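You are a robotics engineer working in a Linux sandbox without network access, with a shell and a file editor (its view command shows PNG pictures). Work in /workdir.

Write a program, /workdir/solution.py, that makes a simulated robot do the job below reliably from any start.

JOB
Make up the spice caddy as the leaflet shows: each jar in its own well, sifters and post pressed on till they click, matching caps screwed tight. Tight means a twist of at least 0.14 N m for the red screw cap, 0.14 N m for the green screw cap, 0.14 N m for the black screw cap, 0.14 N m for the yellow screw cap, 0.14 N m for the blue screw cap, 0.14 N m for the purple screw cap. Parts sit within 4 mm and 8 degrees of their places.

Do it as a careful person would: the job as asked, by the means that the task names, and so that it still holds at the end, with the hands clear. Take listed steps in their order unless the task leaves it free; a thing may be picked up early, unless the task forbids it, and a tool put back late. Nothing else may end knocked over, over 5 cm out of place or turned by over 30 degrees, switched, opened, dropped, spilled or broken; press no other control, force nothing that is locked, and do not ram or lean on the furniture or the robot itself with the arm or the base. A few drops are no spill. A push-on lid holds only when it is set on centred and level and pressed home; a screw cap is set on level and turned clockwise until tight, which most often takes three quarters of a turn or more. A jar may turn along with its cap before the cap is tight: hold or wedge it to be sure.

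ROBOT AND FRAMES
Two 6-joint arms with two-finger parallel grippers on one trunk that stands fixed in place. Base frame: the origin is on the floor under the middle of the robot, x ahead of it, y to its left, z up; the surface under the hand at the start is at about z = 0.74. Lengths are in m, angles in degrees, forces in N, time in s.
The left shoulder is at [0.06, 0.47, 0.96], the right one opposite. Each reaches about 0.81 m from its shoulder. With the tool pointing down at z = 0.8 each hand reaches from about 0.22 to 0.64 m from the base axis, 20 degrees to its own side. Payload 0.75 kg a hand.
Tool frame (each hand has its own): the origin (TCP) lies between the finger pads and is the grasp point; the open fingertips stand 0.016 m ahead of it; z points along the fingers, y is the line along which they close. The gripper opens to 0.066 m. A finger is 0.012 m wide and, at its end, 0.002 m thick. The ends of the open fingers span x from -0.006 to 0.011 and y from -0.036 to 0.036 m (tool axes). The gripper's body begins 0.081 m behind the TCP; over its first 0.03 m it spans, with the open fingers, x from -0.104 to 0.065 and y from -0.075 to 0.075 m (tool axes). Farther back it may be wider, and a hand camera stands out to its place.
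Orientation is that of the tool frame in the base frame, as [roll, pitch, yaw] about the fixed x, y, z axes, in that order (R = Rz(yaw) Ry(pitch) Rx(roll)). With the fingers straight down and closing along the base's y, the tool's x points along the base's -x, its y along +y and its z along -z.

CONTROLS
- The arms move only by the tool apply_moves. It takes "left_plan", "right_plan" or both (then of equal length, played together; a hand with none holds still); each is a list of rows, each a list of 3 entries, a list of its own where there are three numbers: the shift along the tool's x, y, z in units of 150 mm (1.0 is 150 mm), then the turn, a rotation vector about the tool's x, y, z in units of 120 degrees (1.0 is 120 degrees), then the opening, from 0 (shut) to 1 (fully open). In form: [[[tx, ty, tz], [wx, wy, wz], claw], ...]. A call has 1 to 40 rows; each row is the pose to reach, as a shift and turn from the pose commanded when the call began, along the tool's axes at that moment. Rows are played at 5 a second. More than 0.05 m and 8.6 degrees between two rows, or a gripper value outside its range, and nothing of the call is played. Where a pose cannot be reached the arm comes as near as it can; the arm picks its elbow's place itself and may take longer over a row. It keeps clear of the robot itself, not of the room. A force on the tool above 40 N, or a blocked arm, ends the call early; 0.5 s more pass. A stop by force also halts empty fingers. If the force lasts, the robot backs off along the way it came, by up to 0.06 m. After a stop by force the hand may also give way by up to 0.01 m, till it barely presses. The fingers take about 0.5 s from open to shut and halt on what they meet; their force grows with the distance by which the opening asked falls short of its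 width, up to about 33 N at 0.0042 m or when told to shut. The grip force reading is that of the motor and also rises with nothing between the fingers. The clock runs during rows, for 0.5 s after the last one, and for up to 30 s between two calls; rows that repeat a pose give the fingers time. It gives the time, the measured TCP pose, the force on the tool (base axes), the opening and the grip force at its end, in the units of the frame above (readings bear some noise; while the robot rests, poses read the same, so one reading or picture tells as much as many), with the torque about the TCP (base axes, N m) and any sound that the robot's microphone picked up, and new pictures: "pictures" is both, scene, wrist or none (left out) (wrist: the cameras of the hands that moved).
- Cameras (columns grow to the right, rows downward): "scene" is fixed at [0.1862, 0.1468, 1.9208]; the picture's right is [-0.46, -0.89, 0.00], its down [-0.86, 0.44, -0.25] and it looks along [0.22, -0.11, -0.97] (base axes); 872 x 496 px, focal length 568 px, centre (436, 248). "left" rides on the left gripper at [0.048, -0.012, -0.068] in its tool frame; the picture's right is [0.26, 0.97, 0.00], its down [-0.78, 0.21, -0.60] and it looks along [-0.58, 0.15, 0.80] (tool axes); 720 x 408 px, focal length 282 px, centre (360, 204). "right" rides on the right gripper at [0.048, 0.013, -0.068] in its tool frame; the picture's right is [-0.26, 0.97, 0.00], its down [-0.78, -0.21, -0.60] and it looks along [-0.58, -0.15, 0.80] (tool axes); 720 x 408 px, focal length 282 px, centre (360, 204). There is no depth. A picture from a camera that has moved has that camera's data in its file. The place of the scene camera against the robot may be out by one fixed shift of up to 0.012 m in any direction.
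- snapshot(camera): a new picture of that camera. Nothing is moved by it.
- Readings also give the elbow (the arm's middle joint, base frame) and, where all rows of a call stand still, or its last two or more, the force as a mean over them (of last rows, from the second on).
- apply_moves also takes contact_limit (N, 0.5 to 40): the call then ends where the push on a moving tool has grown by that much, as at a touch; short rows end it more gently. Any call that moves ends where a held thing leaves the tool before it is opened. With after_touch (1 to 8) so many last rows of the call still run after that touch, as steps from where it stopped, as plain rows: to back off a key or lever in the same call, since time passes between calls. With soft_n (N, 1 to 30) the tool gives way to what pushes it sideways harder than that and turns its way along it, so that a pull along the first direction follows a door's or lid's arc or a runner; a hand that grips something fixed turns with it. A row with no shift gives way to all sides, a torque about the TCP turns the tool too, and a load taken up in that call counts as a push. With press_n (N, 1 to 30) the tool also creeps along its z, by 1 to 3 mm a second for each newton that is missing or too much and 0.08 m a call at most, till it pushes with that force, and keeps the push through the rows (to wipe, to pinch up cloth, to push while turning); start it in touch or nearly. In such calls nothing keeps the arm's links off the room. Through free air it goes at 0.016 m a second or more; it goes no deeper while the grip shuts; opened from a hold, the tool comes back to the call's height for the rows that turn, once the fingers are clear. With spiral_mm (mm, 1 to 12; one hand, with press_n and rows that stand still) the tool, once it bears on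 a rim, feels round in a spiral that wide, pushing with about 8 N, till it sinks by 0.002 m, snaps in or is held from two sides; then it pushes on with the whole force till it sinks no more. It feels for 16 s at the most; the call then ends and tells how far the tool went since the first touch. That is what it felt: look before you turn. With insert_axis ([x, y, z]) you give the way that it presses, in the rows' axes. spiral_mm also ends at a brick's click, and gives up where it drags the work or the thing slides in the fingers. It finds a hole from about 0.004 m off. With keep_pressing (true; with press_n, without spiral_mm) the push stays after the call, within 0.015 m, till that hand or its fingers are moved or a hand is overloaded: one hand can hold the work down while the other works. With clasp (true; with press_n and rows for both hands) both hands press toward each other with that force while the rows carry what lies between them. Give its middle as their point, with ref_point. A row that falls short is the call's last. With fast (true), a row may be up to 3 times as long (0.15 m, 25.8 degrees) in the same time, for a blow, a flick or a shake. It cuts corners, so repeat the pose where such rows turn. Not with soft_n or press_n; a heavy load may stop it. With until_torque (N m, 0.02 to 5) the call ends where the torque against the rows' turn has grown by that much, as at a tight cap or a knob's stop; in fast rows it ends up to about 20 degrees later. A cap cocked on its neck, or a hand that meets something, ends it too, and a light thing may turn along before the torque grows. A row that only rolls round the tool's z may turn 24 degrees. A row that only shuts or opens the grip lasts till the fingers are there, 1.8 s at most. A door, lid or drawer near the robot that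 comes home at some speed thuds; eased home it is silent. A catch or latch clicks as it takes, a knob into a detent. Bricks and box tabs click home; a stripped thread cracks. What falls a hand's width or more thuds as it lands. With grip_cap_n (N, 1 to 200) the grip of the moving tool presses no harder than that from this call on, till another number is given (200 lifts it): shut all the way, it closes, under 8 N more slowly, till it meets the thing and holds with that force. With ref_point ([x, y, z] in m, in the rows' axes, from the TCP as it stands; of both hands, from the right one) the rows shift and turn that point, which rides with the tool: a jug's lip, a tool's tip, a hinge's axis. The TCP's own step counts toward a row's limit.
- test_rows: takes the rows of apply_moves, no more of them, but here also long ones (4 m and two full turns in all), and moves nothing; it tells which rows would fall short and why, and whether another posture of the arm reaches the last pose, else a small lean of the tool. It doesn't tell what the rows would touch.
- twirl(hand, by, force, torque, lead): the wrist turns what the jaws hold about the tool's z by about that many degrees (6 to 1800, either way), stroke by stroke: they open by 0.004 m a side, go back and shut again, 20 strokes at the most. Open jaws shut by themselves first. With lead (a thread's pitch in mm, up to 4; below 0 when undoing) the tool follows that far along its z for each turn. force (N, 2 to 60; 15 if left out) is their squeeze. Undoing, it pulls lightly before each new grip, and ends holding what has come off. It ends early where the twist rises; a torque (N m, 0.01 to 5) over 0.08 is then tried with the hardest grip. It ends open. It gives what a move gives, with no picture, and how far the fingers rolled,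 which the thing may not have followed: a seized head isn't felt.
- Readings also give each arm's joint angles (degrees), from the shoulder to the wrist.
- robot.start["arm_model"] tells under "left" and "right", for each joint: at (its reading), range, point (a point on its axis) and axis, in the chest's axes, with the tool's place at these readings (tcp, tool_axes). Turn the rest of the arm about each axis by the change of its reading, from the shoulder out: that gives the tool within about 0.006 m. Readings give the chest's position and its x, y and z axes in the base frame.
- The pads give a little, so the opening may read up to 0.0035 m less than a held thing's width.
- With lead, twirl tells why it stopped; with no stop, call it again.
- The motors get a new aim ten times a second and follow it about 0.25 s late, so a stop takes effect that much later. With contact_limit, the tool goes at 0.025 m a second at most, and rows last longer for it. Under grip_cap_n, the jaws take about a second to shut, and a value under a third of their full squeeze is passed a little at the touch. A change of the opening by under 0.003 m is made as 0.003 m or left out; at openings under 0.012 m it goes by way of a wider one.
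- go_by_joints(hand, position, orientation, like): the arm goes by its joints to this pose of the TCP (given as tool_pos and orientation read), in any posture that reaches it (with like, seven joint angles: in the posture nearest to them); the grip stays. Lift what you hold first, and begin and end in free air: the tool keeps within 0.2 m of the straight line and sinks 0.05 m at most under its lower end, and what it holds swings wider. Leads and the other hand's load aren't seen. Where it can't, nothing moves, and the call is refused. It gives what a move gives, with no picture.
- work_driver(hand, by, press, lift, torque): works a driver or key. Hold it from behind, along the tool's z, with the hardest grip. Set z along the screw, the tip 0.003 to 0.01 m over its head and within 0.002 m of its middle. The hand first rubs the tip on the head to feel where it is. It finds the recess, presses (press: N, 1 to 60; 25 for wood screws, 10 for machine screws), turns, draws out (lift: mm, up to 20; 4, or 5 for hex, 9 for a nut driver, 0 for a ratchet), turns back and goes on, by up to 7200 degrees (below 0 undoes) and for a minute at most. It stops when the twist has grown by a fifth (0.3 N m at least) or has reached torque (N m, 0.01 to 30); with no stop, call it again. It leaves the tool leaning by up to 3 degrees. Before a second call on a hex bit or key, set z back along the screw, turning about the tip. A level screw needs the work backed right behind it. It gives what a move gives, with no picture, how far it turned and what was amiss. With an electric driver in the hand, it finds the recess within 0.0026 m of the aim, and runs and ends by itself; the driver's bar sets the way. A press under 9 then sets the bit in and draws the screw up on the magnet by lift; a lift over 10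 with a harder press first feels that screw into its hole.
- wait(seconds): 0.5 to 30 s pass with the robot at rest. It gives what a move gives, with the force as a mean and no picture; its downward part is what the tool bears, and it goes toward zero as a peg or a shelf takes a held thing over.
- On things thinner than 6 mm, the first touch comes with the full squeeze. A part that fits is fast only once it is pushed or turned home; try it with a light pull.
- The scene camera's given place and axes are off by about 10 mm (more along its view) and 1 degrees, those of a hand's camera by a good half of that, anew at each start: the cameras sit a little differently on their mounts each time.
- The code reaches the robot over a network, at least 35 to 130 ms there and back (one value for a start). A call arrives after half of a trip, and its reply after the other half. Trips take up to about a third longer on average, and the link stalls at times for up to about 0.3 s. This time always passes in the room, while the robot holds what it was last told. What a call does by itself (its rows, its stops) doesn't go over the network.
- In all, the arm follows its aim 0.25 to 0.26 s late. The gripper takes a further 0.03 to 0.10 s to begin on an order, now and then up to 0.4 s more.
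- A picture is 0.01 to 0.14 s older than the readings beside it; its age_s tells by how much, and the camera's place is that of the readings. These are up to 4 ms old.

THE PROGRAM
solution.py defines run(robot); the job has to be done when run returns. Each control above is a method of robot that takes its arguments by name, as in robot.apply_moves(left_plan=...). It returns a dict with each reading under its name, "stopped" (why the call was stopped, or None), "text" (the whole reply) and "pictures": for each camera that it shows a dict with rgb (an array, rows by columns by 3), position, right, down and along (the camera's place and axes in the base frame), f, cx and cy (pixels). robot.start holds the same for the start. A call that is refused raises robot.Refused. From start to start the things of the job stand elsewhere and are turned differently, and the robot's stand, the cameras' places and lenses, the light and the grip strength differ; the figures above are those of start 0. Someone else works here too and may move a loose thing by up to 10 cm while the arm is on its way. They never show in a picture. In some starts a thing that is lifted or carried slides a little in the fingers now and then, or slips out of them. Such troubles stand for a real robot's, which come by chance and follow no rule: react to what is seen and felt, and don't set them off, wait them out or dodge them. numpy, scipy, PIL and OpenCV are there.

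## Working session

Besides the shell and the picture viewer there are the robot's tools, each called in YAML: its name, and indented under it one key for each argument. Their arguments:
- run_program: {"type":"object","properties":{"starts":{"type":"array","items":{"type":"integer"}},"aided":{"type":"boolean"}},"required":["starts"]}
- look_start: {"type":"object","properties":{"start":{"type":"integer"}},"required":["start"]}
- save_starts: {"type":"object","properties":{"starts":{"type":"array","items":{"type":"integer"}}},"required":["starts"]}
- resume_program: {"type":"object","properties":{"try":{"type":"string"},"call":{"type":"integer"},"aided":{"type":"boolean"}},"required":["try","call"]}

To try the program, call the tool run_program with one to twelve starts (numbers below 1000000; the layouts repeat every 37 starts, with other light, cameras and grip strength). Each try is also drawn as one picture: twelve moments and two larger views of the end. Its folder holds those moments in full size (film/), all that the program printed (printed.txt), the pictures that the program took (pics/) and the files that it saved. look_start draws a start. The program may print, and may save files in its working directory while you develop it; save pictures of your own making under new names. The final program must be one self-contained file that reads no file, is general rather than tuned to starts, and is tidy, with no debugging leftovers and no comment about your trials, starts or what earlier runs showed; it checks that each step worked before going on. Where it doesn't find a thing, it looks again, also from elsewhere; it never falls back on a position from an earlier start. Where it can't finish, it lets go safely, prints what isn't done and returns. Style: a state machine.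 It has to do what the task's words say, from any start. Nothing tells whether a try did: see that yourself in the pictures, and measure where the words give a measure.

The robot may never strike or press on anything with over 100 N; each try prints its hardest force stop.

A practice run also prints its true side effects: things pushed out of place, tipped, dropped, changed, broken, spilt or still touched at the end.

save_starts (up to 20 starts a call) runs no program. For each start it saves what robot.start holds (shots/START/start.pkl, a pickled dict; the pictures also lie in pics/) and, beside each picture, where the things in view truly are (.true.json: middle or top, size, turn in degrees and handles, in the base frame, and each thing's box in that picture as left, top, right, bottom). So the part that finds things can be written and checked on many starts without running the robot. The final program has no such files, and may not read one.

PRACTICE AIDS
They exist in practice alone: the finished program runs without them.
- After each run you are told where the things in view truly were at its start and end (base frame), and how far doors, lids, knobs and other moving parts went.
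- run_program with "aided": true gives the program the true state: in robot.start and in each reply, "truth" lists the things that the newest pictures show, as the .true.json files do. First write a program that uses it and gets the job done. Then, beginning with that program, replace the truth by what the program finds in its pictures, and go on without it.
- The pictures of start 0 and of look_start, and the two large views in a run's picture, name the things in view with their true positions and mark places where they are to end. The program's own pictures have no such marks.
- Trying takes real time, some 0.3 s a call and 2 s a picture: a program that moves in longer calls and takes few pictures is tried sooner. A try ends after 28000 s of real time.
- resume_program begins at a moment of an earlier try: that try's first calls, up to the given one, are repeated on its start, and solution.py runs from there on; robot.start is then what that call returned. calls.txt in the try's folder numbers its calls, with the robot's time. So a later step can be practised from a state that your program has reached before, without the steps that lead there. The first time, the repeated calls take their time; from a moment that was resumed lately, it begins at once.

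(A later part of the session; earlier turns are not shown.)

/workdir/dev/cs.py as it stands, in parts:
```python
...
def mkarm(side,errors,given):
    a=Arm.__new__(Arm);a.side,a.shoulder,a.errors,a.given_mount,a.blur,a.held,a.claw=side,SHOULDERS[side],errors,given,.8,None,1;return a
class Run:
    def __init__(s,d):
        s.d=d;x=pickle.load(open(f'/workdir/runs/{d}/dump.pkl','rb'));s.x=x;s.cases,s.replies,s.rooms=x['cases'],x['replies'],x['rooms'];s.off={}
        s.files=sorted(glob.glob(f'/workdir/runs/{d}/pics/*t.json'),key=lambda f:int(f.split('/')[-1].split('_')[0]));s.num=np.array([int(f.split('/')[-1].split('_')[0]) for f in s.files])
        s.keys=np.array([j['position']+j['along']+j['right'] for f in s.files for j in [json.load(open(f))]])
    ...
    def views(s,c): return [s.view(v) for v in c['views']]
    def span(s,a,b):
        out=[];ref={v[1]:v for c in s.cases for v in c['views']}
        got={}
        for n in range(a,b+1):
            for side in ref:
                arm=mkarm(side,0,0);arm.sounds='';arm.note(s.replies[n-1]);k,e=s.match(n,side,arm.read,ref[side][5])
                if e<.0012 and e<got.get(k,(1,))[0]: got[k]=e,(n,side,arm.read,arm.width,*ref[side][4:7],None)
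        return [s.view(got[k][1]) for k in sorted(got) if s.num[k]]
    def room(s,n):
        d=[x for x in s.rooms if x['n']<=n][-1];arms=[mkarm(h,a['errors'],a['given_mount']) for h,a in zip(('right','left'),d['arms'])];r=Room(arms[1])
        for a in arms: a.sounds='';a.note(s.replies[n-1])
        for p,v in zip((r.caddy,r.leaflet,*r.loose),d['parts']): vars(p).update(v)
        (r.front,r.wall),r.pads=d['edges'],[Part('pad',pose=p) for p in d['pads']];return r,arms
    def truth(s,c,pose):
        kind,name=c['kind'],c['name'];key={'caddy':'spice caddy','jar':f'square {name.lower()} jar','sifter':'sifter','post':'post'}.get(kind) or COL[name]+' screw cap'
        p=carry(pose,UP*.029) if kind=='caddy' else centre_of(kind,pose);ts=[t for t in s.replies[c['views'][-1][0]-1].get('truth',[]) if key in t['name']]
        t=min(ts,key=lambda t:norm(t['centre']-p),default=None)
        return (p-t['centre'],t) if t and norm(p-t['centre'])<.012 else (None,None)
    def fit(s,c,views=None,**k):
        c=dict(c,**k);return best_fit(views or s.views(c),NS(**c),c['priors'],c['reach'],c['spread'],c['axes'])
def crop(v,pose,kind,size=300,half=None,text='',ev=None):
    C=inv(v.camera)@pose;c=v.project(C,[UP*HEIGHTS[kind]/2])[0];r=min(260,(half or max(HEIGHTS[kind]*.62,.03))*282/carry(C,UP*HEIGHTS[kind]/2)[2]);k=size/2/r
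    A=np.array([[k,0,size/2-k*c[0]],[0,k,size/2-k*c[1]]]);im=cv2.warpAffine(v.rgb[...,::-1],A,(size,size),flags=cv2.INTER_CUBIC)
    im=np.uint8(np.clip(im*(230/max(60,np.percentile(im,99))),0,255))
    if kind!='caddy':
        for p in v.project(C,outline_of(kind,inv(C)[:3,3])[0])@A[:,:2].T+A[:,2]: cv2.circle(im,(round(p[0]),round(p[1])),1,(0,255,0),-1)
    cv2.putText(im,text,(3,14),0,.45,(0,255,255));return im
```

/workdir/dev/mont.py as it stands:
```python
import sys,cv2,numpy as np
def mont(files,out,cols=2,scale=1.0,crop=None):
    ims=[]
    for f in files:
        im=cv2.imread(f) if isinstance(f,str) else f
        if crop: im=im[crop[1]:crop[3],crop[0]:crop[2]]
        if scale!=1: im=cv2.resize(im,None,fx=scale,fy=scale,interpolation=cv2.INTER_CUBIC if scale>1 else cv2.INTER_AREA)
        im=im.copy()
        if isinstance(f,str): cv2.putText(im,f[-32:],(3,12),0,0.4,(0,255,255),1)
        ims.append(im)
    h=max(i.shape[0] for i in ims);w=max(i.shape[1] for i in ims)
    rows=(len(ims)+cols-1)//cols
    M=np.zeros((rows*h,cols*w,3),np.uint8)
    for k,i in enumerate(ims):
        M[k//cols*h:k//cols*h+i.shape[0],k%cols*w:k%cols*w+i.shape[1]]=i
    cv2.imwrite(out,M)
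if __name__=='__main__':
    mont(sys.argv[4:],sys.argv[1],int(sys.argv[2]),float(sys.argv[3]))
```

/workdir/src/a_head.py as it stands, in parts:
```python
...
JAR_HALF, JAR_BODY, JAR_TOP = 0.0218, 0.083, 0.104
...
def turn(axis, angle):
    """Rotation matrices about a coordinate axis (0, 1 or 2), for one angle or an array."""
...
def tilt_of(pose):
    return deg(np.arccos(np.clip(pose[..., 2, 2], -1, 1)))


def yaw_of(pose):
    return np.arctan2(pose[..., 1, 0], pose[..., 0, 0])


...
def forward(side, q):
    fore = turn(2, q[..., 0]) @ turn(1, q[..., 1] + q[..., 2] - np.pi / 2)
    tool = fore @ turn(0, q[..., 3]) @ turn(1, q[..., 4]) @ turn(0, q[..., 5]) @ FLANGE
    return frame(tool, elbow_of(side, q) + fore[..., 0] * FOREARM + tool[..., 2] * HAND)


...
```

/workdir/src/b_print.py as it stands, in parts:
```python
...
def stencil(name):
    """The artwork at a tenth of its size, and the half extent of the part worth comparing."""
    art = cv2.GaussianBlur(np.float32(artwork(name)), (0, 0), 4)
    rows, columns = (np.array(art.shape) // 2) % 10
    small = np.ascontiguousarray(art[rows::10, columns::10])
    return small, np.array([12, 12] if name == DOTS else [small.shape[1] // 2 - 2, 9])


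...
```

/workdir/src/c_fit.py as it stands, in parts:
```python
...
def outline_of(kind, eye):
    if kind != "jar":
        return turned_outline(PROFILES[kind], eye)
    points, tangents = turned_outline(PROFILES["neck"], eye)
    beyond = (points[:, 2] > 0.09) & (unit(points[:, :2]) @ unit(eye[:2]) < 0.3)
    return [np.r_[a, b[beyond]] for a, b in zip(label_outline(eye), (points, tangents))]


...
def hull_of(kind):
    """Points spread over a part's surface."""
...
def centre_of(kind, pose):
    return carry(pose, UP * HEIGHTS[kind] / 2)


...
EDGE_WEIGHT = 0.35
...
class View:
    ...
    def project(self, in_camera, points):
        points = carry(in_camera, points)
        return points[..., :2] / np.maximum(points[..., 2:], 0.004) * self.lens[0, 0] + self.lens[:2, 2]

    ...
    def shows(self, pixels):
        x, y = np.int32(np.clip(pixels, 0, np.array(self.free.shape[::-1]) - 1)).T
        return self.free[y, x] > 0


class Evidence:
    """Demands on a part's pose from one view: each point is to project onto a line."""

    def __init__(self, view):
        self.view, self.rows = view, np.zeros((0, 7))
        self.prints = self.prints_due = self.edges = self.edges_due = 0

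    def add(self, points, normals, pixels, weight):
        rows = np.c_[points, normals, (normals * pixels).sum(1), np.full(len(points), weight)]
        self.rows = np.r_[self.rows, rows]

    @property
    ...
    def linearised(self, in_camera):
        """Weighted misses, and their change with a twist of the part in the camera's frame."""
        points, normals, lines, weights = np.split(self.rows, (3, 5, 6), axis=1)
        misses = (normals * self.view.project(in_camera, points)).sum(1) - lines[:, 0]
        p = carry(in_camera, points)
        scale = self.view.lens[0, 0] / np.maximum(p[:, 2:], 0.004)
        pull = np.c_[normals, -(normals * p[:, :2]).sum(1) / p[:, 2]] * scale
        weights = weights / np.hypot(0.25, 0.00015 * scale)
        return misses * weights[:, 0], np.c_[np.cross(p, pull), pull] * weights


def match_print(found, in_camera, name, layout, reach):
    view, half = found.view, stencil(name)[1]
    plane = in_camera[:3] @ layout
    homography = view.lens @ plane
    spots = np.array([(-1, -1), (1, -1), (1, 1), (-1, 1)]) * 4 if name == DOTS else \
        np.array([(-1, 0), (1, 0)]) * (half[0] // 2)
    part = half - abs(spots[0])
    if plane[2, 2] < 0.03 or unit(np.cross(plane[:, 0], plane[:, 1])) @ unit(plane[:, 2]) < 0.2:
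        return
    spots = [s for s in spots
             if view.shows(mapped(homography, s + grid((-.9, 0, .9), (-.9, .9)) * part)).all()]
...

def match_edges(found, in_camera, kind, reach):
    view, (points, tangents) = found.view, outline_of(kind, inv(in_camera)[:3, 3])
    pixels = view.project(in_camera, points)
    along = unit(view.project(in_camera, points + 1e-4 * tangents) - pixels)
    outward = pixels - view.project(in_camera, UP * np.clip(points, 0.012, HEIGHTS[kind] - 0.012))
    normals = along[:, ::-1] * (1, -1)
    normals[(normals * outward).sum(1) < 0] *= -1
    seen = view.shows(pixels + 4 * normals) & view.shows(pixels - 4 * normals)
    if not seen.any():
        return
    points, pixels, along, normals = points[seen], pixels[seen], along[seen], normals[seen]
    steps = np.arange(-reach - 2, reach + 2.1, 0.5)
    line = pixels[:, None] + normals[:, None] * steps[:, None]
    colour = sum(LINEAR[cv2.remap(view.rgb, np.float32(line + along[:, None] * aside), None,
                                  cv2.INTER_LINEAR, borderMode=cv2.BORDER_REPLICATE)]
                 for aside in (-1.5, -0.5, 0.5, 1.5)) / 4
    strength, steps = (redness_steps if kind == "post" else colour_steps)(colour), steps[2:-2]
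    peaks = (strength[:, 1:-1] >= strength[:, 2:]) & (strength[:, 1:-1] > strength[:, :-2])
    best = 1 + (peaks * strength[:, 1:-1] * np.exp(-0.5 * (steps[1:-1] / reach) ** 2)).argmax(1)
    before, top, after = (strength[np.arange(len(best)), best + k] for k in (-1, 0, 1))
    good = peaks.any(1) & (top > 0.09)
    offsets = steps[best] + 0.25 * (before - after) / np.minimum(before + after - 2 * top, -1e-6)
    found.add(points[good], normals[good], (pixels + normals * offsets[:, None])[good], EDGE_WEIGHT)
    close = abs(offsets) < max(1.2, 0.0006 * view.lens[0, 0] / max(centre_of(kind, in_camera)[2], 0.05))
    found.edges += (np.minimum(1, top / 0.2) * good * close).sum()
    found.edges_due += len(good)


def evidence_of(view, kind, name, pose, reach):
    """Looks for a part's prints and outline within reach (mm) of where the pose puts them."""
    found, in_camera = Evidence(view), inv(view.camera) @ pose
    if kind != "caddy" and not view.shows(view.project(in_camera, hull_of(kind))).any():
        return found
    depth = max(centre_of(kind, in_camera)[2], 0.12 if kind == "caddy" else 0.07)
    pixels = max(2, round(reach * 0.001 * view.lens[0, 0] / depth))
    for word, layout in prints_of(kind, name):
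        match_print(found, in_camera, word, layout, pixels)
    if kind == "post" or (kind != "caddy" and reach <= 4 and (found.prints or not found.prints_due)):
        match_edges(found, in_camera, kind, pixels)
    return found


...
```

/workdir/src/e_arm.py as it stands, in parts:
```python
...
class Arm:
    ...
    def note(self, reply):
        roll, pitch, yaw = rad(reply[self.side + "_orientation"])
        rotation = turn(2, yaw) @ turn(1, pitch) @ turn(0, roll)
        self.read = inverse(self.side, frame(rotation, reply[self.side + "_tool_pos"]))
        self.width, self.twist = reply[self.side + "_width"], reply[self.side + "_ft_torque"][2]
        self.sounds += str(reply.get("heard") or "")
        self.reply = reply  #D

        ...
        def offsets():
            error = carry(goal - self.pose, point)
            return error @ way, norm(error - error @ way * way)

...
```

```bash
cd /workdir; cat dev/tail.py dev/cs.py dev/ed.py dev/tr.py dev/lg.py; ls runs | tail; cat src/b_print.py | head -180
```

```text
# ======== development harness (not part of the final program)
import pickle as _pk, time as _tm, traceback as _tb, resource as _rs
np.set_printoptions(suppress=True, linewidth=220)
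_S = dict(n=0, t=0, truth={}, log=None, cases=[], replies=[], room=None)
_COL = dict(zip(SPICES, 'purple blue yellow black green red'.split()))


def _true(kind, name, pose):
    key = {'caddy': 'spice caddy', 'jar': f'square {name.lower()} jar', 'sifter': 'sifter', 'post': 'post'}.get(kind) or _COL[name] + ' screw cap'
    c = carry(pose, UP * .029) if kind == 'caddy' else centre_of(kind, pose)
    ts = [t for t in _S['truth'] if key in t['name']]
    if not ts: return ''
    t = min(ts, key=lambda t: norm(t['centre'] - c))
    return ' err%s tt%d' % (((c - t['centre']) * 1e3).round().astype(int), t['tilt'])


def _fmt(a):
    if isinstance(a, Fit):
        return 'p%.1f/%.1f o%.2f/%d w%d %s t%.1f' % (a.prints, a.prints_due, a.outline, a.edges_due, a.witnesses, centre_of(a.kind, a.pose).round(4), tilt_of(a.pose)) + _true(a.kind, a.name, a.pose) + ' #%d' % getattr(a, 'case', -1)
    if isinstance(a, Room):
        return '\n' + '\n'.join(f'      {p} {p.centre.round(3)} t{tilt_of(p.pose):.0f}' + _true(p.kind, p.name, p.pose) for p in a.things() if p.kind != 'leaflet')
    return str(a)


def D(*a):
    if a[0] == 'TROUBLE': _S['tr'] = _S.get('tr', 0) + 1
    print(_S['n'], '%.0f' % _S['t'], *map(_fmt, a), file=_S['log'], flush=True)


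_vinit = View.__init__
def _vi(s, arm, picture):
    _vinit(s, arm, picture); s.n = _S['n']
View.__init__ = _vi
_bf = best_fit
def best_fit(views, part, priors, reach, spread, axes=None):
    f = _bf(views, part, priors, reach, spread, axes); f.case = len(_S['cases'])
    _S['cases'].append(dict(kind=part.kind, name=part.name, priors=np.array(priors), reach=reach, spread=spread, axes=axes, pose=f.pose,
                            views=[(v.n, v.arm.side, v.read, v.width, v.arm.errors, v.arm.given_mount, v.lens, cv2.imencode('.png', v.free)[1]) for v in views]))
    return f
_jinit = Job.__init__
def _ji(s, robot):
    _jinit(s, robot); _S['job'] = s
Job.__init__ = _ji


class _Rb:
    def __init__(s, r): s.r, s.start, s.Refused = r, r.start, r.Refused
    def apply_moves(s, **k):
        if _tm.time() - _T0 > LIMIT or _S['n'] > STOP or _S.get('tr', 0) > 14: raise TimeoutError('dev limit')
        r = s.r.apply_moves(**k); _S['n'] += 1; _S['t'] = r['time']
        if r.get('truth'): _S['truth'] = r['truth']
        _S['replies'].append({a: b for a, b in r.items() if a not in ('pictures', 'text')})
        if r.get('heard') or r['stopped']: D('   !!', r.get('heard'), r['stopped'])
        return r


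def _dump():
    j = _S['job']; r = j.room
    _pk.dump(dict(cases=_S['cases'], replies=_S['replies'], rooms=_S.setdefault('rooms', [])), open('dump.pkl', 'wb'))


_choose = Job.choose
def choose(s):
    r = s.room
    _S.setdefault('rooms', []).append(dict(n=_S['n'], mapped=s.mapped, parts=[dict(vars(p)) for p in (r.caddy, r.leaflet, *r.loose)], edges=(r.front, r.wall), pads=[p.pose for p in r.pads], at_work=[a.side for a in s.scout.at_work],
                                           arms=[{k: v for k, v in vars(a).items() if k in ('errors', 'given_mount', 'aim', 'bias', 'read', 'claw')} for a in s.arms]))
    _dump()
    return _choose(s)
Job.choose = choose
_run = run
RESUME = None
_T0, LIMIT, STOP = _tm.time(), 4000, 2600


def _restore(s):
    d = [x for x in _pk.load(open(f'/workdir/runs/{RESUME[0]}/dump.pkl', 'rb'))['rooms'] if x['n'] == RESUME[1]][0]; r = s.room
    for p, v in zip((r.caddy, r.leaflet, *r.loose), d['parts']): vars(p).update(v)
    for a, v in zip(s.arms, d['arms']): vars(a).update(v)
    (r.front, r.wall), r.pads, s.mapped = d['edges'], [Part('pad', pose=p) for p in d['pads']], d['mapped']
    s.scout.at_work = {a for a in s.arms if a.side in d['at_work']}; _S['n'] = RESUME[1]


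def run(robot):
    _S['log'] = open('log.txt', 'w'); t0 = _tm.time(); rb = _Rb(robot)
    if RESUME:
        rb.start = dict(rb.start, pictures=_pk.load(open('/workdir/shots/0/start.pkl', 'rb'))['pictures'])
        def _jr(s, robot): _ji(s, robot); _restore(s)
        Job.__init__ = _jr
    try: _run(rb)
    except Exception:
        D(_tb.format_exc()); print(_tb.format_exc()[-600:])
    finally:
        D('END real %.0f cpu %.0f rss %.0f' % (_tm.time() - t0, _tm.process_time(), _rs.getrusage(0).ru_maxrss / 1e3)); _dump()
"""offline access to the fit cases of runs"""
import pickle,sys,time,glob,re,json
from types import SimpleNamespace as NS
sys.path.insert(0,'/workdir/dev')
from mont import mont
D=lambda *a:0
for f in sorted(glob.glob('/workdir/src/*.py')): exec(compile(open(f).read(),f,'exec'))
np.set_printoptions(suppress=True,linewidth=200)
ST=pickle.load(open('/workdir/shots/0/start.pkl','rb'));COL=dict(zip(SPICES,'purple blue yellow black green red'.split()))
def mkarm(side,errors,given):
    a=Arm.__new__(Arm);a.side,a.shoulder,a.errors,a.given_mount,a.blur,a.held,a.claw=side,SHOULDERS[side],errors,given,.8,None,1;return a
class Run:
    def __init__(s,d):
        s.d=d;x=pickle.load(open(f'/workdir/runs/{d}/dump.pkl','rb'));s.x=x;s.cases,s.replies,s.rooms=x['cases'],x['replies'],x['rooms'];s.off={}
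        s.files=sorted(glob.glob(f'/workdir/runs/{d}/pics/*t.json'),key=lambda f:int(f.split('/')[-1].split('_')[0]));s.num=np.array([int(f.split('/')[-1].split('_')[0]) for f in s.files])
        s.keys=np.array([j['position']+j['along']+j['right'] for f in s.files for j in [json.load(open(f))]])
    def match(s,n,side,read,given):
        C=forward(side,read)@given;e=abs(s.keys-np.r_[C[:3,3],C[:3,2],C[:3,0]])@np.repeat([1,.1,.1],3)+1e-6*abs(s.num-n);return e.argmin(),e.min()
    def pic(s,*a): return cv2.imread(s.files[s.match(*a)[0]][:-4]+'png')[...,::-1]
    def view(s,v):
        n,side,read,width,err,given,K,free=v;a=mkarm(side,err,given);a.read,a.width=read,width
        o=View(a,dict(rgb=s.pic(n,side,read,given),f=K[0,0],cx=K[0,2]+.5,cy=K[1,2]+.5));o.n=n
        if free is not None: o.free=cv2.imdecode(free,0)
        return o
    def views(s,c): return [s.view(v) for v in c['views']]
    def span(s,a,b):
        out=[];ref={v[1]:v for c in s.cases for v in c['views']}
        got={}
        for n in range(a,b+1):
            for side in ref:
                arm=mkarm(side,0,0);arm.sounds='';arm.note(s.replies[n-1]);k,e=s.match(n,side,arm.read,ref[side][5])
                if e<.0012 and e<got.get(k,(1,))[0]: got[k]=e,(n,side,arm.read,arm.width,*ref[side][4:7],None)
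        return [s.view(got[k][1]) for k in sorted(got) if s.num[k]]
    def room(s,n):
        d=[x for x in s.rooms if x['n']<=n][-1];arms=[mkarm(h,a['errors'],a['given_mount']) for h,a in zip(('right','left'),d['arms'])];r=Room(arms[1])
        for a in arms: a.sounds='';a.note(s.replies[n-1])
        for p,v in zip((r.caddy,r.leaflet,*r.loose),d['parts']): vars(p).update(v)
        (r.front,r.wall),r.pads=d['edges'],[Part('pad',pose=p) for p in d['pads']];return r,arms
    def truth(s,c,pose):
        kind,name=c['kind'],c['name'];key={'caddy':'spice caddy','jar':f'square {name.lower()} jar','sifter':'sifter','post':'post'}.get(kind) or COL[name]+' screw cap'
        p=carry(pose,UP*.029) if kind=='caddy' else centre_of(kind,pose);ts=[t for t in s.replies[c['views'][-1][0]-1].get('truth',[]) if key in t['name']]
        t=min(ts,key=lambda t:norm(t['centre']-p),default=None)
        return (p-t['centre'],t) if t and norm(p-t['centre'])<.012 else (None,None)
    def fit(s,c,views=None,**k):
        c=dict(c,**k);return best_fit(views or s.views(c),NS(**c),c['priors'],c['reach'],c['spread'],c['axes'])
def crop(v,pose,kind,size=300,half=None,text='',ev=None):
    C=inv(v.camera)@pose;c=v.project(C,[UP*HEIGHTS[kind]/2])[0];r=min(260,(half or max(HEIGHTS[kind]*.62,.03))*282/carry(C,UP*HEIGHTS[kind]/2)[2]);k=size/2/r
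    A=np.array([[k,0,size/2-k*c[0]],[0,k,size/2-k*c[1]]]);im=cv2.warpAffine(v.rgb[...,::-1],A,(size,size),flags=cv2.INTER_CUBIC)
    im=np.uint8(np.clip(im*(230/max(60,np.percentile(im,99))),0,255))
    if kind!='caddy':
        for p in v.project(C,outline_of(kind,inv(C)[:3,3])[0])@A[:,:2].T+A[:,2]: cv2.circle(im,(round(p[0]),round(p[1])),1,(0,255,0),-1)
    cv2.putText(im,text,(3,14),0,.45,(0,255,255));return im
import glob
def sub(f,a,b,n=1):
    f=f if '/' in f else glob.glob(f'/workdir/src/{f}_*.py')[0]
    s=open(f).read();assert s.count(a)>=1 and (n==0 or s.count(a)==n),(f,a,s.count(a));open(f,'w').write(s.replace(a,b))
def cut(f,a,b,new):
    f=f if '/' in f else glob.glob(f'/workdir/src/{f}_*.py')[0]
    s=open(f).read();i=s.index(a);j=s.index(b,i+1) if b else len(s);open(f,'w').write(s[:i]+new+s[j:])
"""python3 dev/tr.py RUNDIR [context] [from_call] : context of the first of each kind of trouble"""
import sys,re
L=[l.rstrip() for l in open(f'/workdir/runs/{sys.argv[1]}/log.txt') if 'STATE' not in l and 'plans' not in l]
k=int(sys.argv[2]) if sys.argv[2:] else 4;n0=int(sys.argv[3]) if sys.argv[3:] else 0;seen=set();last=-1
for i,l in enumerate(L):
    if 'TROUBLE' in l and int(l.split()[0])>=n0:
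        key=re.sub(r'\d+','',l.split('TROUBLE')[1])
        if key in seen: continue
        seen.add(key)
        if i-k>last+1: print('..')
        for x in L[max(i-k,last+1):i+1]: print(re.sub(r' +',' ',re.sub(r'^(\d+) \d+',r'\1',x))[:150])
        last=i
"""python3 dev/lg.py RUNDIR a b [r] : log lines of calls a..b; r = raw replies"""
import sys,re,pickle
d,a,b=sys.argv[1],int(sys.argv[2]),int(sys.argv[3])
if 'r' in sys.argv[4:]:
    R=pickle.load(open(f'/workdir/runs/{d}/dump.pkl','rb'))['replies'];h='right' if 'R' in sys.argv else 'left';key=[x for x in sys.argv[4:] if len(x)>1]
    for n in range(a,b+1):
        r=R[n-1];print(n,r[h+'_joint angles'][:2]+r[h+'_joint angles'][3:],r[h+'_tool_pos'],[round(x) for x in r[h+'_contact_force']],r[h+'_ft_torque'][2],r[h+'_width'],*[(t['centre'],t['yaw'],t['tilt']) for k in key for t in r.get('truth',[]) if k in t['name']])
else:
    for l in open(f'/workdir/runs/{d}/log.txt'):
        if l[0].isdigit() and a<=int(l.split()[0])<=b and ('STATE' not in l or 's' in sys.argv): print(re.sub(r' +',' ',re.sub(r'^(\d+) \d+',r'\1',l.rstrip()))[:160])
015_start45
015_start46
015_start48
015_start50
015_start54
015_start57
015_start60
016_start45
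016_start48
016_start54
# ---------------------------------------------------------------- prints

# Bold sans capitals: the advance and the pen's strokes, in hundredths of the type size.
LETTERS = {
    "A": (72.2, "8,-4 35,72 37,72 64,-4|19,23 53,23"),
    "D": (72.2, "14,-4 14,72|14,63 36,63 48,60 57,51 61,35 57,19 48,9 37,5 14,5"),
    "E": (66.7, "14,-4 14,72|14,64 56,64|14,35 53,35|14,5 58,5"),
    "H": (72.2, "14,-4 14,72|58,-4 58,72|14,35 58,35"),
    "I": (27.8, "14,-4 14,72"),
    "K": (72.2, "14,-4 14,72|16,25 64,72|34,36 66,-4"),
    "L": (61.1, "14,-4 14,72|14,5 53,5"),
    "M": (83.3, "13,-4 13,72 18,72 42,2 65,72 70,72 70,-4"),
    "N": (72.2, "13,-4 13,72 59,-4 59,72"),
    "O": (77.8, "39,64 53,61 63,50 66,35 63,19 53,8 39,5 25,8 15,19 12,35 15,50 25,61 39,64"),
    "P": (66.7, "14,-4 14,72|14,63 39,63 50,60 56,52 56,42 50,33 39,30 14,30"),
    "R": (72.2, "14,-4 14,72|14,63 43,63 54,60 59,52 59,44 53,35 42,32 14,32|43,30 64,-4"),
    "S": (66.7, "54,53 48,61 34,64 20,62 12,53 15,44 25,38 44,33 53,27 56,18 49,8 34,4 19,7 10,16"),
    "T": (61.1, "30.5,-4 30.5,64|6,64 55,64"),
    "U": (72.2, "13,72 13,26 16,14 25,7 36,5 47,7 56,14 59,26 59,72"),
    "Y": (66.7, "7,72 33,31 60,72|33,31 33,-4"),
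}
KERNED, KERNING, LETTER_HEIGHT = ("PA", "TA", "LT"), 7.4, 68.8
DOTS, DOT_RING, DOT_RADIUS = "DOTS", 0.0094, 0.0019


@lru_cache(None)
def artwork(name):
    """A word in 200 px type, or the sifter's holes at 10 px a mm, light for light, centred."""
    if name == DOTS:
        art = np.full((281, 281), 255, np.uint8)
        spots = [(0, 0)] + list(turn(2, np.arange(8) * np.pi / 4)[:, :2, 0] * DOT_RING * 1e4)
        for x, y in spots:
            cv2.circle(art, (round(140 + x), round(140 + y)), round(DOT_RADIUS * 1e4), 0, -1)
        return art
    strokes, pen = [], 0.0
    for i, letter in enumerate(name):
        advance, path = LETTERS[letter]
        strokes += [np.array([p.split(",") for p in stroke.split()], float) + (pen, 0)
                    for stroke in path.split("|")]
        pen += advance - KERNING * (name[i:i + 2] in KERNED)
    half = np.array([round(pen) + 40, 130])
    art = np.zeros(2 * half[::-1] + 1, np.uint8)
    lines = [np.int32(np.round((s - (pen / 2, LETTER_HEIGHT / 2)) * (2, -2) + half)) for s in strokes]
    cv2.polylines(art, lines, False, 255, 26)
    art[abs(np.arange(len(art)) - half[1]) > LETTER_HEIGHT] = 0
    return 255 - art if name == "MUSTARD" else art


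@lru_cache(None)
def stencil(name):
    """The artwork at a tenth of its size, and the half extent of the part worth comparing."""
    art = cv2.GaussianBlur(np.float32(artwork(name)), (0, 0), 4)
    rows, columns = (np.array(art.shape) // 2) % 10
    small = np.ascontiguousarray(art[rows::10, columns::10])
    return small, np.array([12, 12] if name == DOTS else [small.shape[1] // 2 - 2, 9])


def slide(x, y):
    return np.array([[1.0, 0, x], [0, 1, y], [0, 0, 1]])


def mapped(homography, points):
    out = np.asarray(points, float) @ homography[:, :2].T + homography[:, 2]
    return out[..., :2] / out[..., 2:]


def cut_out(image, homography, half):
    """The part of the image that the homography puts within half of a plane's origin."""
    size = tuple(int(2 * h + 1) for h in half)
    return cv2.warpPerspective(image, homography @ slide(-half[0], -half[1]), size,
                               flags=cv2.INTER_LINEAR | cv2.WARP_INVERSE_MAP)


def as_seen(name, homography, blur):
    """The stencil, blurred as the camera blurs it under this view."""
    sheet, half = stencil(name)
    ends = mapped(homography, [(0, 0), (1, 0), (0, 1)])
    taps = grid(np.arange(-7, 8), np.arange(-7, 8))[:, ::-1] @ (ends[1:] - ends[0])
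    kernel = np.exp(-(taps ** 2).sum(1) / (2 * blur ** 2)).reshape(15, 15)
    return middle_of(cv2.filter2D(sheet, -1, kernel / kernel.sum()), half)


def middle_of(image, half):
    row, column = np.array(image.shape[:2]) // 2
    return image[row - half[1]:row + half[1] + 1, column - half[0]:column + half[0] + 1]


def standardised(rows):
    rows = np.float32(rows).reshape(len(rows), -1)
    return unit(rows - rows.mean(1, keepdims=True))


def peak_of(scores):
    """The best score and its place (x, y), to a fraction of a cell."""
    _, best, _, (x, y) = cv2.minMaxLoc(scores)
    if not (0 < x < scores.shape[1] - 1 and 0 < y < scores.shape[0] - 1):
        return 0.0, np.array([x, y], float)
    before, after = scores[[y, y - 1], [x - 1, x]], scores[[y, y + 1], [x + 1, x]]
    return best, (x, y) + 0.5 * (before - after) / (before + after - 2 * best - 1e-9)


STRIP = (24, 6)


@lru_cache(None)
def word_bank():
    """Every word as it may look in a strip cut along a blob: slanted, stretched, upside down."""
    strips, keys = [], []
    for name, flip, slant, length, offset in itertools.product(
            SPICES, (1, -1), np.linspace(-1.2, 1.2, 9), (39, 41.5, 44), (-0.8, 0, 0.8)):
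        sheet, half = stencil(name)
        to_sheet = np.array([[flip * 2 * (half[0] - 2.5) / length, flip * slant * 2, 0],
                             [0, flip * 2, 0], [0, 0, 1]]) @ slide(offset, 0)
        soft = cv2.GaussianBlur(np.pad(sheet, 30, "edge"), (0, 0), half[0] / 28, sigmaY=1.8)
        strips.append(cut_out(soft, slide(*np.array(soft.shape[::-1]) // 2) @ to_sheet, STRIP))
        keys.append((name, inv(to_sheet)))
    return standardised(strips), keys


def long_blobs(grey):
    """Maps from a strip to each light or dark blob that is shaped like a word."""
    blobs, finder = [], cv2.MSER_create(2, 20, 1200, 0.6)
    for blur, step in ((0.9, 1), (1.7, 1), (3.0, 2), (5.0, 3)):
        soft = cv2.GaussianBlur(grey, (0, 0), blur)[::step, ::step]
        for pixels in finder.detectRegions(np.uint8(255 * np.sqrt(soft / soft.max())))[0]:
            middle, axes, spread = cv2.PCACompute2(np.float32(pixels) * step, None)
            length, height = np.sqrt(12 * np.maximum(spread.ravel(), 0))
            if length > 14 and 2.3 * height < length < 16 * height:
                (x, y), (c, s) = middle[0], axes[0]
                blobs.append(np.array([[c, -s, x], [s, c, y], [0, 0, 1]])
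                             @ np.diag([length / 42, height / 7.5, 1]))
    return blobs


def read_words(grey, blur):
    """The spice names in a picture: (score, name, map from the stencil to the picture)."""
    blobs, (bank, keys), words = long_blobs(grey), word_bank(), []
    if not blobs:
        return words
    scores = standardised([cut_out(grey, blob, STRIP) for blob in blobs]) @ bank.T
    scores = scores.reshape(len(blobs), len(SPICES), -1)
    tried = []
    for flat in np.argsort(-scores.max(2), axis=None):
        i, j = divmod(flat, len(SPICES))
        if scores[i, j].max() < 0.68 or len(tried) > 150:
            break
        near = [k for k, spot in tried if abs(spot - blobs[i][:2, 2]).max() < 5]
        if near.count(j) >= 2 or len(near) >= 5:
            continue
        tried.append((j, blobs[i][:2, 2]))
        name, to_strip = keys[j * scores.shape[2] + scores[i, j].argmax()]
        words.append(aligned_word(grey, blur, name, blobs[i] @ to_strip))
    kept = []
    for word in sorted(words, key=lambda w: -w[0]):
        if word[0] > 0.62 and all(norm(word[2][:2, 2] - k[2][:2, 2]) > 8 for k in kept):
            kept.append(word)
    return kept


def aligned_word(grey, blur, name, homography):
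    """Aligns a word with the picture; the score is for the letters, not for the bar they form."""
    half = stencil(name)[1]
    try:
        _, warp = cv2.findTransformECC(
            as_seen(name, homography, blur), cut_out(grey, homography, half + 8),
            np.float32(slide(8, 8)[:2]), cv2.MOTION_AFFINE, (3, 15, 1e-3), None, 1)
    except cv2.error:
        return 0.0, name, homography
    homography = homography @ slide(*(-half - 8)) @ np.vstack([warp, (0, 0, 1)]) @ slide(*half)
    pair = np.float32([as_seen(name, homography, blur), cut_out(grey, homography, half)])
    whole, letters = standardised(pair), pair[:, :, 5:-5]
    letters = standardised(letters - letters.mean(2, keepdims=True))
    return float(min(whole[0] @ whole[1], letters[0] @ letters[1])), name, homography
```

```bash
cd /workdir; ls runs/016_start48; head -12 runs/016_start48/calls.txt | cut -c1-200; ls runs/016_start48/pics | sort -n | head -30 | tr '\n' ' '; ls runs/016_start48/pics | wc -l; du -sh runs; df -h . | tail -1
```

```text
calls.txt
dump.pkl
film
film.png
log.txt
pics
printed.txt
solution.py
1 2.5 s apply_moves
2 4.5 s apply_moves
3 5.4 s apply_moves
4 7.3 s apply_moves
5 8.2 s apply_moves
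6 12.5 s apply_moves
7 13.4 s apply_moves
8 18.4 s apply_moves
9 22.9 s apply_moves
10 23.7 s apply_moves
11 28.1 s apply_moves
12 32.0 s apply_moves
000_left.json 000_left.png 000_right.json 000_right.png 000_scene.json 000_scene.png 003_right.json 003_right.png 006_right.json 006_right.png 009_right.json 009_right.png 013_right.json 013_right.png 018_right.json 018_right.png 020_right.json 020_right.png 024_right.json 024_right.png 029_right.json 029_right.png 031_right.json 031_right.png 034_right.json 034_right.png 036_right.json 036_right.png 039_right.json 039_right.png 1132
2.6G	runs
/dev/vda        252G  4.4G   77G   6% /
```

```bash
cd /workdir; cat > dev/q1.py <<'E'
exec(open('/workdir/dev/cs.py').read())
R=Run('016_start48')
ref={v[1]:v for c in R.cases for v in c['views']}
for k,f in enumerate(R.files[:60]):
    side='left' if 'left' in f else 'right'
    if not R.num[k]: continue
    best=[]
    for n in range(max(1,R.num[k]-3),R.num[k]+30):
        arm=mkarm(side,0,0);arm.sounds='';arm.note(R.replies[n-1]);C=forward(side,arm.read)@ref[side][5]
        best.append((abs(R.keys[k]-np.r_[C[:3,3],C[:3,2],C[:3,0]])@np.repeat([1,.1,.1],3),n))
    print(R.num[k],side,[(round(a,4),b) for a,b in sorted(best)[:2]])
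E
python3 dev/q1.py | sed 's/np.float64//g' | head -60; head -30 runs/016_start48/log.txt | cut -c1-130
```

```text
3 right [((0.0012), 3), ((0.0022), 2)]
6 right [((0.0015), 5), ((0.0022), 4)]
9 right [((0.0016), 6), ((0.0018), 7)]
13 right [((0.0021), 10), ((0.1628), 18)]
18 right [((0.1629), 24), ((0.1633), 25)]
20 right [((0.2781), 21), ((0.2787), 20)]
24 right [((0.391), 25), ((0.391), 24)]
29 right [((0.5853), 30), ((0.6322), 43)]
31 right [((0.4163), 30), ((0.5236), 43)]
34 right [((0.6782), 43), ((0.6786), 44)]
36 right [((0.4426), 41), ((0.4438), 42)]
39 right [((0.4914), 42), ((0.4914), 41)]
43 right [((0.1605), 43), ((0.1608), 44)]
45 right [((0.3911), 45), ((0.3919), 46)]
48 right [((0.3849), 51), ((0.385), 54)]
50 right [((0.911), 47), ((0.9113), 51)]
53 right [((0.9842), 51), ((0.9843), 52)]
55 right [((0.9788), 52), ((0.9788), 53)]
58 right [((0.5234), 55), ((0.5238), 56)]
61 right [((0.4524), 58), ((0.4526), 59)]
66 left [((0.1462), 65), ((0.1477), 64)]
70 left [((0.2304), 68), ((0.2311), 69)]
73 left [((0.3631), 83), ((0.3641), 82)]
75 left [((0.4143), 72), ((0.415), 73)]
79 left [((0.7026), 82), ((0.7043), 83)]
82 left [((0.5439), 82), ((0.5445), 83)]
86 left [((0.5875), 83), ((0.7008), 87)]
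88 left [((0.5499), 85), ((0.5795), 91)]
91 left [((0.4704), 116), ((0.471), 117)]
93 left [((0.4649), 122), ((0.4707), 121)]
95 left [((0.2714), 123), ((0.2774), 122)]
99 left [((0.2068), 96), ((0.2068), 107)]
103 left [((0.2629), 111), ((0.2634), 110)]
105 left [((0.3234), 115), ((0.3247), 114)]
107 left [((0.3747), 112), ((0.375), 113)]
110 left [((0.4003), 123), ((0.4064), 122)]
112 left [((0.201), 114), ((0.203), 115)]
114 left [((0.2473), 141), ((0.2496), 142)]
116 left [((0.4525), 142), ((0.4551), 141)]
120 right [((0.2224), 134), ((0.2227), 135)]
122 right [((0.1753), 132), ((0.1764), 133)]
124 right [((0.2521), 139), ((0.2525), 138)]
127 right [((0.4108), 136), ((0.4117), 137)]
129 right [((0.3199), 136), ((0.3208), 137)]
131 right [((0.4222), 136), ((0.4243), 137)]
133 right [((0.3389), 139), ((0.3395), 138)]
137 left [((0.2205), 142), ((0.2206), 141)]
139 left [((0.3878), 151), ((0.3886), 152)]
141 left [((0.1108), 151), ((0.1117), 152)]
143 left [((0.4191), 151), ((0.4197), 152)]
146 left [((0.4083), 164), ((0.4092), 165)]
148 left [((0.3811), 147), ((0.3824), 148)]
150 left [((0.4393), 154), ((0.4397), 155)]
157 right [((1.1697), 156), ((1.1697), 157)]
159 right [((0.9629), 159), ((0.9632), 160)]
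162 right [((0.9267), 173), ((0.9267), 174)]
164 right [((1.0952), 170), ((1.0953), 171)]
166 right [((0.7225), 171), ((0.7225), 173)]
0 0 STATE choose caddy left
0 0 STATE survey caddy left
3 5 cal right 6.0 [51. 47. 49. 11. 70. 27.] [-0.  -0.2  0.   1.4  1.9  0.9]
5 8 cal right 4.0 [60. 54. 41.  3. 51. 49.] [ 0.  -0.3 -0.1  1.2  1.9  1.7]
7 13 cal right 3.5 [ 43.  45.  54.  26.  60. 136.] [ 0.  -0.3 -0.1  1.1  1.5  1.1]
10 24 cal right 2.5 [  59.   56.   39.  -41.   79. -130.] [ 0.  -0.3 -0.3  0.9  1.6  1. ]
13 33 cal right 3.0 [48. 52. 44. -3. 52. 97.] [ 0.  -0.1 -0.7  0.8  1.7  1. ]
15 37 cal right None [ 62.  52.  43.  26.  58. 157.] [ 0.  -0.1 -0.7  0.8  1.7  1. ]
18 47 cal right 5.0 [  54.   44.   60.  -18.   42. -141.] [ 0.  -0.2 -0.8  0.8  1.8  0.9]
21 57 cal right 3.5 [ 62.  52.  34.  -5.  73. 139.] [-0.  -0.3 -0.7  0.8  1.8  0.9]
23 60 cal right None [33. 57. 36. 26. 61. 71.] [-0.  -0.3 -0.7  0.8  1.8  0.9]
25 64 cal right 3.0 [ 53.  56.  38. -18.  49. 144.] [-0.  -0.3 -0.6  0.8  1.7  0.9]
50 109 cal left 2.5 [-47.  50.  47.  31.  88. 148.] [-0.1  0.1  0.1  2.6  1.   0.2]
53 117 cal left 2.5 [-38.  46.  57. -36.  62. -25.] [-1.   0.1  0.   4.1  0.6 -1. ]
55 121 cal left 3.0 [-38.  21.  93. -21.  64.  50.] [-0.9  0.1  0.1  3.9  0.6 -0.9]
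57 126 cal left 5.0 [-31.  48.  45.  -2.  78. 155.] [-1.1  0.1  0.4  3.8  0.6 -1.2]
60 136 cal left 4.0 [ -40.   46.   52.  -23.   65. -145.] [-0.9  0.7  0.3  3.7  0.7 -1. ]
62 141 cal left 4.7 [-42.  31.  74.   0.  72. -31.] [-1.   0.7  0.3  3.7  0.7 -1.1]
65 149 cal left 5.5 [-47.  57.  32.  27.  84. 138.] [-1.   0.7  0.1  3.7  0.8 -1.1]
67 154 cal left None [-32.  45.  56.  24.  57.  38.] [-1.   0.7  0.1  3.7  0.8 -1.1]
69 159 cal left 3.5 [-50.  36.  70.  -2.  42. -82.] [-1.   0.8  0.1  3.7  0.8 -1.1]
73 166 route margin 0.0002 True 0 [0.044 0.025] [[0.61, 0.42, 0.9], [0.3, 0.41, 0.9]]
73 166 route margin 0.0002 True 0 [0.044 0.025] [[0.61, 0.42, 0.9], [0.3, 0.41, 0.9]]
76 174 route margin 0.0019 True 0 [0.023 0.044] [[0.3, 0.41, 0.9], [0.47, 0.47, 0.9]]
76 174 route margin 0.0019 True 0 [0.023 0.044] [[0.3, 0.41, 0.9], [0.47, 0.47, 0.9]]
91 198 found onion jar p5.7/6.0 o0.79/374 w9 [0.3387 0.2787 0.7963] t10.3 err[-4  3  0] tt10 #-1
91 198 found salt jar p11.7/12.5 o0.77/440 w10 [0.4597 0.2719 0.7924] t0.2 err[-4  3  0] tt0 #-1
91 198 found pepper jar p4.4/6.5 o0.77/331 w9 [0.3194 0.1496 0.7927] t0.9 err[-4  3  1] tt0 #-1
91 198 found thyme jar p5.4/6.5 o0.79/372 w11 [0.5173 0.4215 0.802 ] t0.5 err[-5  3  0] tt0 #-1
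91 198 found paprika jar p2.1/3.5 o0.80/171 w6 [0.4079 0.5275 0.8016] t0.5 err[-5  3  0] tt0 #-1
```

```bash
cd /workdir; python3 - <<'E'
from dev.ed import *
cut('/workdir/dev/cs.py','    def span(s,a,b):','    def room(s,n):','''    def span(s,a,b):
        ref={v[1]:v for c in s.cases for v in c['views']};out=[];T={}
        for side in ref:
            arm=mkarm(side,0,0);arm.sounds='';rd=[]
            for r in s.replies: arm.note(r);rd.append((arm.read,arm.width))
            C=forward(side,np.array([x[0] for x in rd]))@ref[side][5];T[side]=rd,np.c_[C[:,:3,3],C[:,:3,2],C[:,:3,0]]
        for k,f in enumerate(s.files):
            side='left' if 'left' in f else 'right';rd,K=T[side];e=abs(K-s.keys[k])@np.repeat([1,.1,.1],3);e[s.num[k]:]=9;n=e.argmin()+1
            if s.num[k] and a<=n<=b: out.append(s.view((n,side,*rd[n-1],*ref[side][4:7],None)))
        return out
''')
# P1
sub('c','''    def __init__(self, view):
        self.view, self.rows = view, np.zeros((0, 7))
        self.prints = self.prints_due = self.edges = self.edges_due = 0

    def add(self, points, normals, pixels, weight):
        rows = np.c_[points, normals, (normals * pixels).sum(1), np.full(len(points), weight)]
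        self.rows = np.r_[self.rows, rows]
''','''    def __init__(self, view, pose):
        self.view, self.in_camera, self.rows = view, inv(view.camera) @ pose, np.zeros((0, 8))
        self.prints = self.prints_due = self.edges = self.edges_due = 0

    def add(self, points, normals, pixels, weight, turned=False):
        """Points of a turned contour stay where they are when the part spins."""
        each = np.ones(len(points))
        rows = np.c_[points, normals, (normals * pixels).sum(1), weight * each, turned * each]
        self.rows = np.r_[self.rows, rows]
''')
sub('c','''        points, normals, lines, weights = np.split(self.rows, (3, 5, 6), axis=1)
''','''        points, normals, lines, weights, turned = np.split(self.rows, (3, 5, 6, 7), axis=1)
        points = np.where(turned, points @ turn(2, yaw_of(inv(self.in_camera) @ in_camera)), points)
''')
sub('c','''def match_print(found, in_camera, name, layout, reach):
    view, half = found.view, stencil(name)[1]
    plane = in_camera[:3] @ layout''','''def match_print(found, name, layout, reach):
    view, half = found.view, stencil(name)[1]
    plane = found.in_camera[:3] @ layout''')
sub('c','''def match_edges(found, in_camera, kind, reach):
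    view, (points, tangents) = found.view, outline_of(kind, inv(in_camera)[:3, 3])
''','''def match_edges(found, kind, reach):
    view, in_camera = found.view, found.in_camera
    points, tangents = outline_of(kind, inv(in_camera)[:3, 3])
''')
sub('c','''    found.add(points[good], normals[good], (pixels + normals * offsets[:, None])[good], EDGE_WEIGHT)
''','''    found.add(points[good], normals[good], (pixels + normals * offsets[:, None])[good], EDGE_WEIGHT,
              kind != "jar" or points[good, 2] > JAR_BODY)
''')
sub('c','''    found, in_camera = Evidence(view), inv(view.camera) @ pose
    if kind != "caddy" and not view.shows(view.project(in_camera, hull_of(kind))).any():
        return found
    depth = max(centre_of(kind, in_camera)[2], 0.12 if kind == "caddy" else 0.07)''','''    found = Evidence(view, pose)
    if kind != "caddy" and not view.shows(view.project(found.in_camera, hull_of(kind))).any():
        return found
    depth = max(centre_of(kind, found.in_camera)[2], 0.12 if kind == "caddy" else 0.07)''')
sub('c','match_print(found, in_camera, word, layout, pixels)','match_print(found, word, layout, pixels)')
sub('c','        match_edges(found, in_camera, kind, pixels)','        match_edges(found, kind, pixels)')
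E
cat > dev/q2.py <<'E'
exec(open('/workdir/dev/cs.py').read())
kind=sys.argv[1]
for d in ('016_start45','016_start48','016_start54'):
    R=Run(d);rows={}
    for i,c in enumerate(R.cases[:400]):
        if c['kind']!=kind: continue
        f=R.fit(c);e,t=R.truth(c,f.pose)
        if e is None: continue
        key='held' if c['axes'] is not None else 'seat' if t['centre'][2]>.83 else 'table'
        rows.setdefault(key,[]).append(np.r_[e*1e3,tilt_of(f.pose)-t['tilt'],f.outline,f.prints/max(f.prints_due,1e-3),i])
    for k,v in rows.items():
        v=np.array(v);print(d,k,len(v),'mean',v[:,:6].mean(0).round(2),'sd',v[:,:6].std(0).round(2),'min o/p',v[:,4:6].min(0).round(2))
E
for k in sifter cap jar; do python3 dev/q2.py $k; done
```

```text
016_start45 table 27 mean [ 2.   -2.52 -2.3   0.76  0.78  0.99] sd [1.14 0.7  0.65 0.63 0.07 0.03] min o/p [0.65 0.83]
016_start45 held 44 mean [ 1.83 -2.68 -0.77  1.74  0.76  0.84] sd [1.1  0.47 0.93 2.01 0.06 0.19] min o/p [0.63 0.38]
016_start45 seat 9 mean [ 1.57 -2.94 -0.7   3.27  0.73  1.  ] sd [0.4  0.26 0.45 1.82 0.1  0.01] min o/p [0.61 0.98]
016_start48 table 10 mean [-2.92  2.16 -1.98  0.75  0.79  0.99] sd [0.9  1.04 0.78 0.59 0.08 0.03] min o/p [0.68 0.9 ]
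016_start48 held 24 mean [-3.14  2.28 -0.74  0.53  0.56  0.68] sd [0.75 0.59 0.71 2.49 0.33 0.4 ] min o/p [0. 0.]
016_start48 seat 31 mean [ 4.93  0.18 -1.53  1.5   0.17  0.22] sd [4.69 1.25 0.51 0.79 0.31 0.41] min o/p [0. 0.]
016_start54 table 44 mean [ 3.5   1.1  -2.09  0.81  0.77  0.97] sd [0.55 0.79 0.47 0.38 0.06 0.06] min o/p [0.62 0.82]
016_start54 held 44 mean [ 3.07  1.12 -1.05  0.63  0.76  0.93] sd [0.68 0.78 0.42 3.11 0.06 0.12] min o/p [0.61 0.58]
016_start54 seat 7 mean [ 1.35  1.01 -0.83  3.15  0.71  1.  ] sd [0.25 0.37 0.52 1.67 0.06 0.  ] min o/p [0.58 0.99]
016_start45 table 17 mean [ 1.72 -2.66  0.12  0.32  0.88  1.  ] sd [1.31 0.49 0.5  0.2  0.03 0.  ] min o/p [0.82 1.  ]
016_start45 held 30 mean [ 1.75 -2.8   0.02  0.29  0.76  0.98] sd [0.82 0.47 0.81 1.1  0.09 0.05] min o/p [0.48 0.8 ]
016_start45 seat 9 mean [ 4.25 -4.01  1.46  1.89  0.37  0.56] sd [3.33 0.99 1.26 0.66 0.34 0.5 ] min o/p [0. 0.]
016_start48 table 20 mean [-3.89  2.2   0.02  0.35  0.68  0.8 ] sd [0.59 0.26 0.51 0.41 0.34 0.4 ] min o/p [0. 0.]
016_start48 held 30 mean [-3.71  2.5  -0.09  0.47  0.8   0.93] sd [0.69 0.49 0.52 1.08 0.05 0.25] min o/p [0.68 0.  ]
016_start48 seat 14 mean [-3.24  0.94  1.23  4.51  0.56  0.98] sd [0.26 0.82 0.66 1.41 0.07 0.03] min o/p [0.5  0.91]
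016_start54 table 59 mean [ 2.78  0.87 -0.23  0.37  0.84  0.99] sd [0.55 0.56 0.41 0.21 0.04 0.06] min o/p [0.74 0.5 ]
016_start54 held 77 mean [ 2.67  1.01 -0.22  0.26  0.78  0.99] sd [0.76 0.54 0.49 1.92 0.08 0.04] min o/p [0.6  0.74]
016_start54 seat 16 mean [ 2.03  0.15 -0.17  2.08  0.65  1.  ] sd [0.64 0.65 1.17 0.88 0.1  0.  ] min o/p [0.48 1.  ]
016_start45 table 36 mean [ 2.14 -2.78  0.34  0.69  0.69  0.69] sd [0.9  0.48 0.84 0.76 0.07 0.46] min o/p [0.54 0.  ]
016_start45 held 44 mean [ 2.04 -2.88  0.41 -0.15  0.61  0.61] sd [1.26 0.66 0.85 2.68 0.22 0.48] min o/p [0. 0.]
016_start48 table 32 mean [-3.37  2.19 -0.45  0.72  0.64  0.45] sd [2.08 0.7  0.79 0.57 0.16 0.42] min o/p [0.17 0.  ]
016_start48 held 29 mean [-3.91  1.96 -0.86 -0.08  0.61  0.63] sd [1.1  1.24 2.21 2.81 0.29 0.47] min o/p [0. 0.]
016_start54 table 25 mean [ 1.48  1.   -0.26  1.08  0.67  0.71] sd [1.1  0.71 1.09 0.99 0.11 0.45] min o/p [0.29 0.  ]
016_start54 held 21 mean [ 1.79  1.31 -0.79  0.4   0.78  0.99] sd [0.57 0.85 0.46 0.79 0.1  0.03] min o/p [0.45 0.88]
```

```bash
cd /workdir; cat dev/mont.py | head -20; cat > dev/q3.py <<'E'
exec(open('/workdir/dev/cs.py').read())
ims=[]
for d in ('016_start45','016_start48','016_start54'):
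    R=Run(d);cnt={}
    for i,c in enumerate(R.cases[:400]):
        if c['kind']!='sifter': continue
        e,t=R.truth(c,c['pose'])
        if e is None: continue
        key='held' if c['axes'] is not None else 'seat' if t['centre'][2]>.83 else 'table'
        cnt[key]=cnt.get(key,0)+1
        if cnt[key] not in ((1,2) if key=='held' else (2,) if key=='seat' else (2,)): continue
        V=R.views(c);f=R.fit(c,V)
        ims.append(crop(V[-1],f.pose,'sifter',400,.026,f'{d[-2:]} {key} {i} t{tilt_of(f.pose):.0f}/{t["tilt"]}'))
cv2.imwrite('v/q3.png',np.vstack([np.hstack(ims[i:i+4]) for i in range(0,len(ims)//4*4,4)]))
E
python3 dev/q3.py
```

```text
import sys,cv2,numpy as np
def mont(files,out,cols=2,scale=1.0,crop=None):
    ims=[]
    for f in files:
        im=cv2.imread(f) if isinstance(f,str) else f
        if crop: im=im[crop[1]:crop[3],crop[0]:crop[2]]
        if scale!=1: im=cv2.resize(im,None,fx=scale,fy=scale,interpolation=cv2.INTER_CUBIC if scale>1 else cv2.INTER_AREA)
        im=im.copy()
        if isinstance(f,str): cv2.putText(im,f[-32:],(3,12),0,0.4,(0,255,255),1)
        ims.append(im)
    h=max(i.shape[0] for i in ims);w=max(i.shape[1] for i in ims)
    rows=(len(ims)+cols-1)//cols
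    M=np.zeros((rows*h,cols*w,3),np.uint8)
    for k,i in enumerate(ims):
        M[k//cols*h:k//cols*h+i.shape[0],k%cols*w:k%cols*w+i.shape[1]]=i
    cv2.imwrite(out,M)
if __name__=='__main__':
    mont(sys.argv[4:],sys.argv[1],int(sys.argv[2]),float(sys.argv[3]))
```

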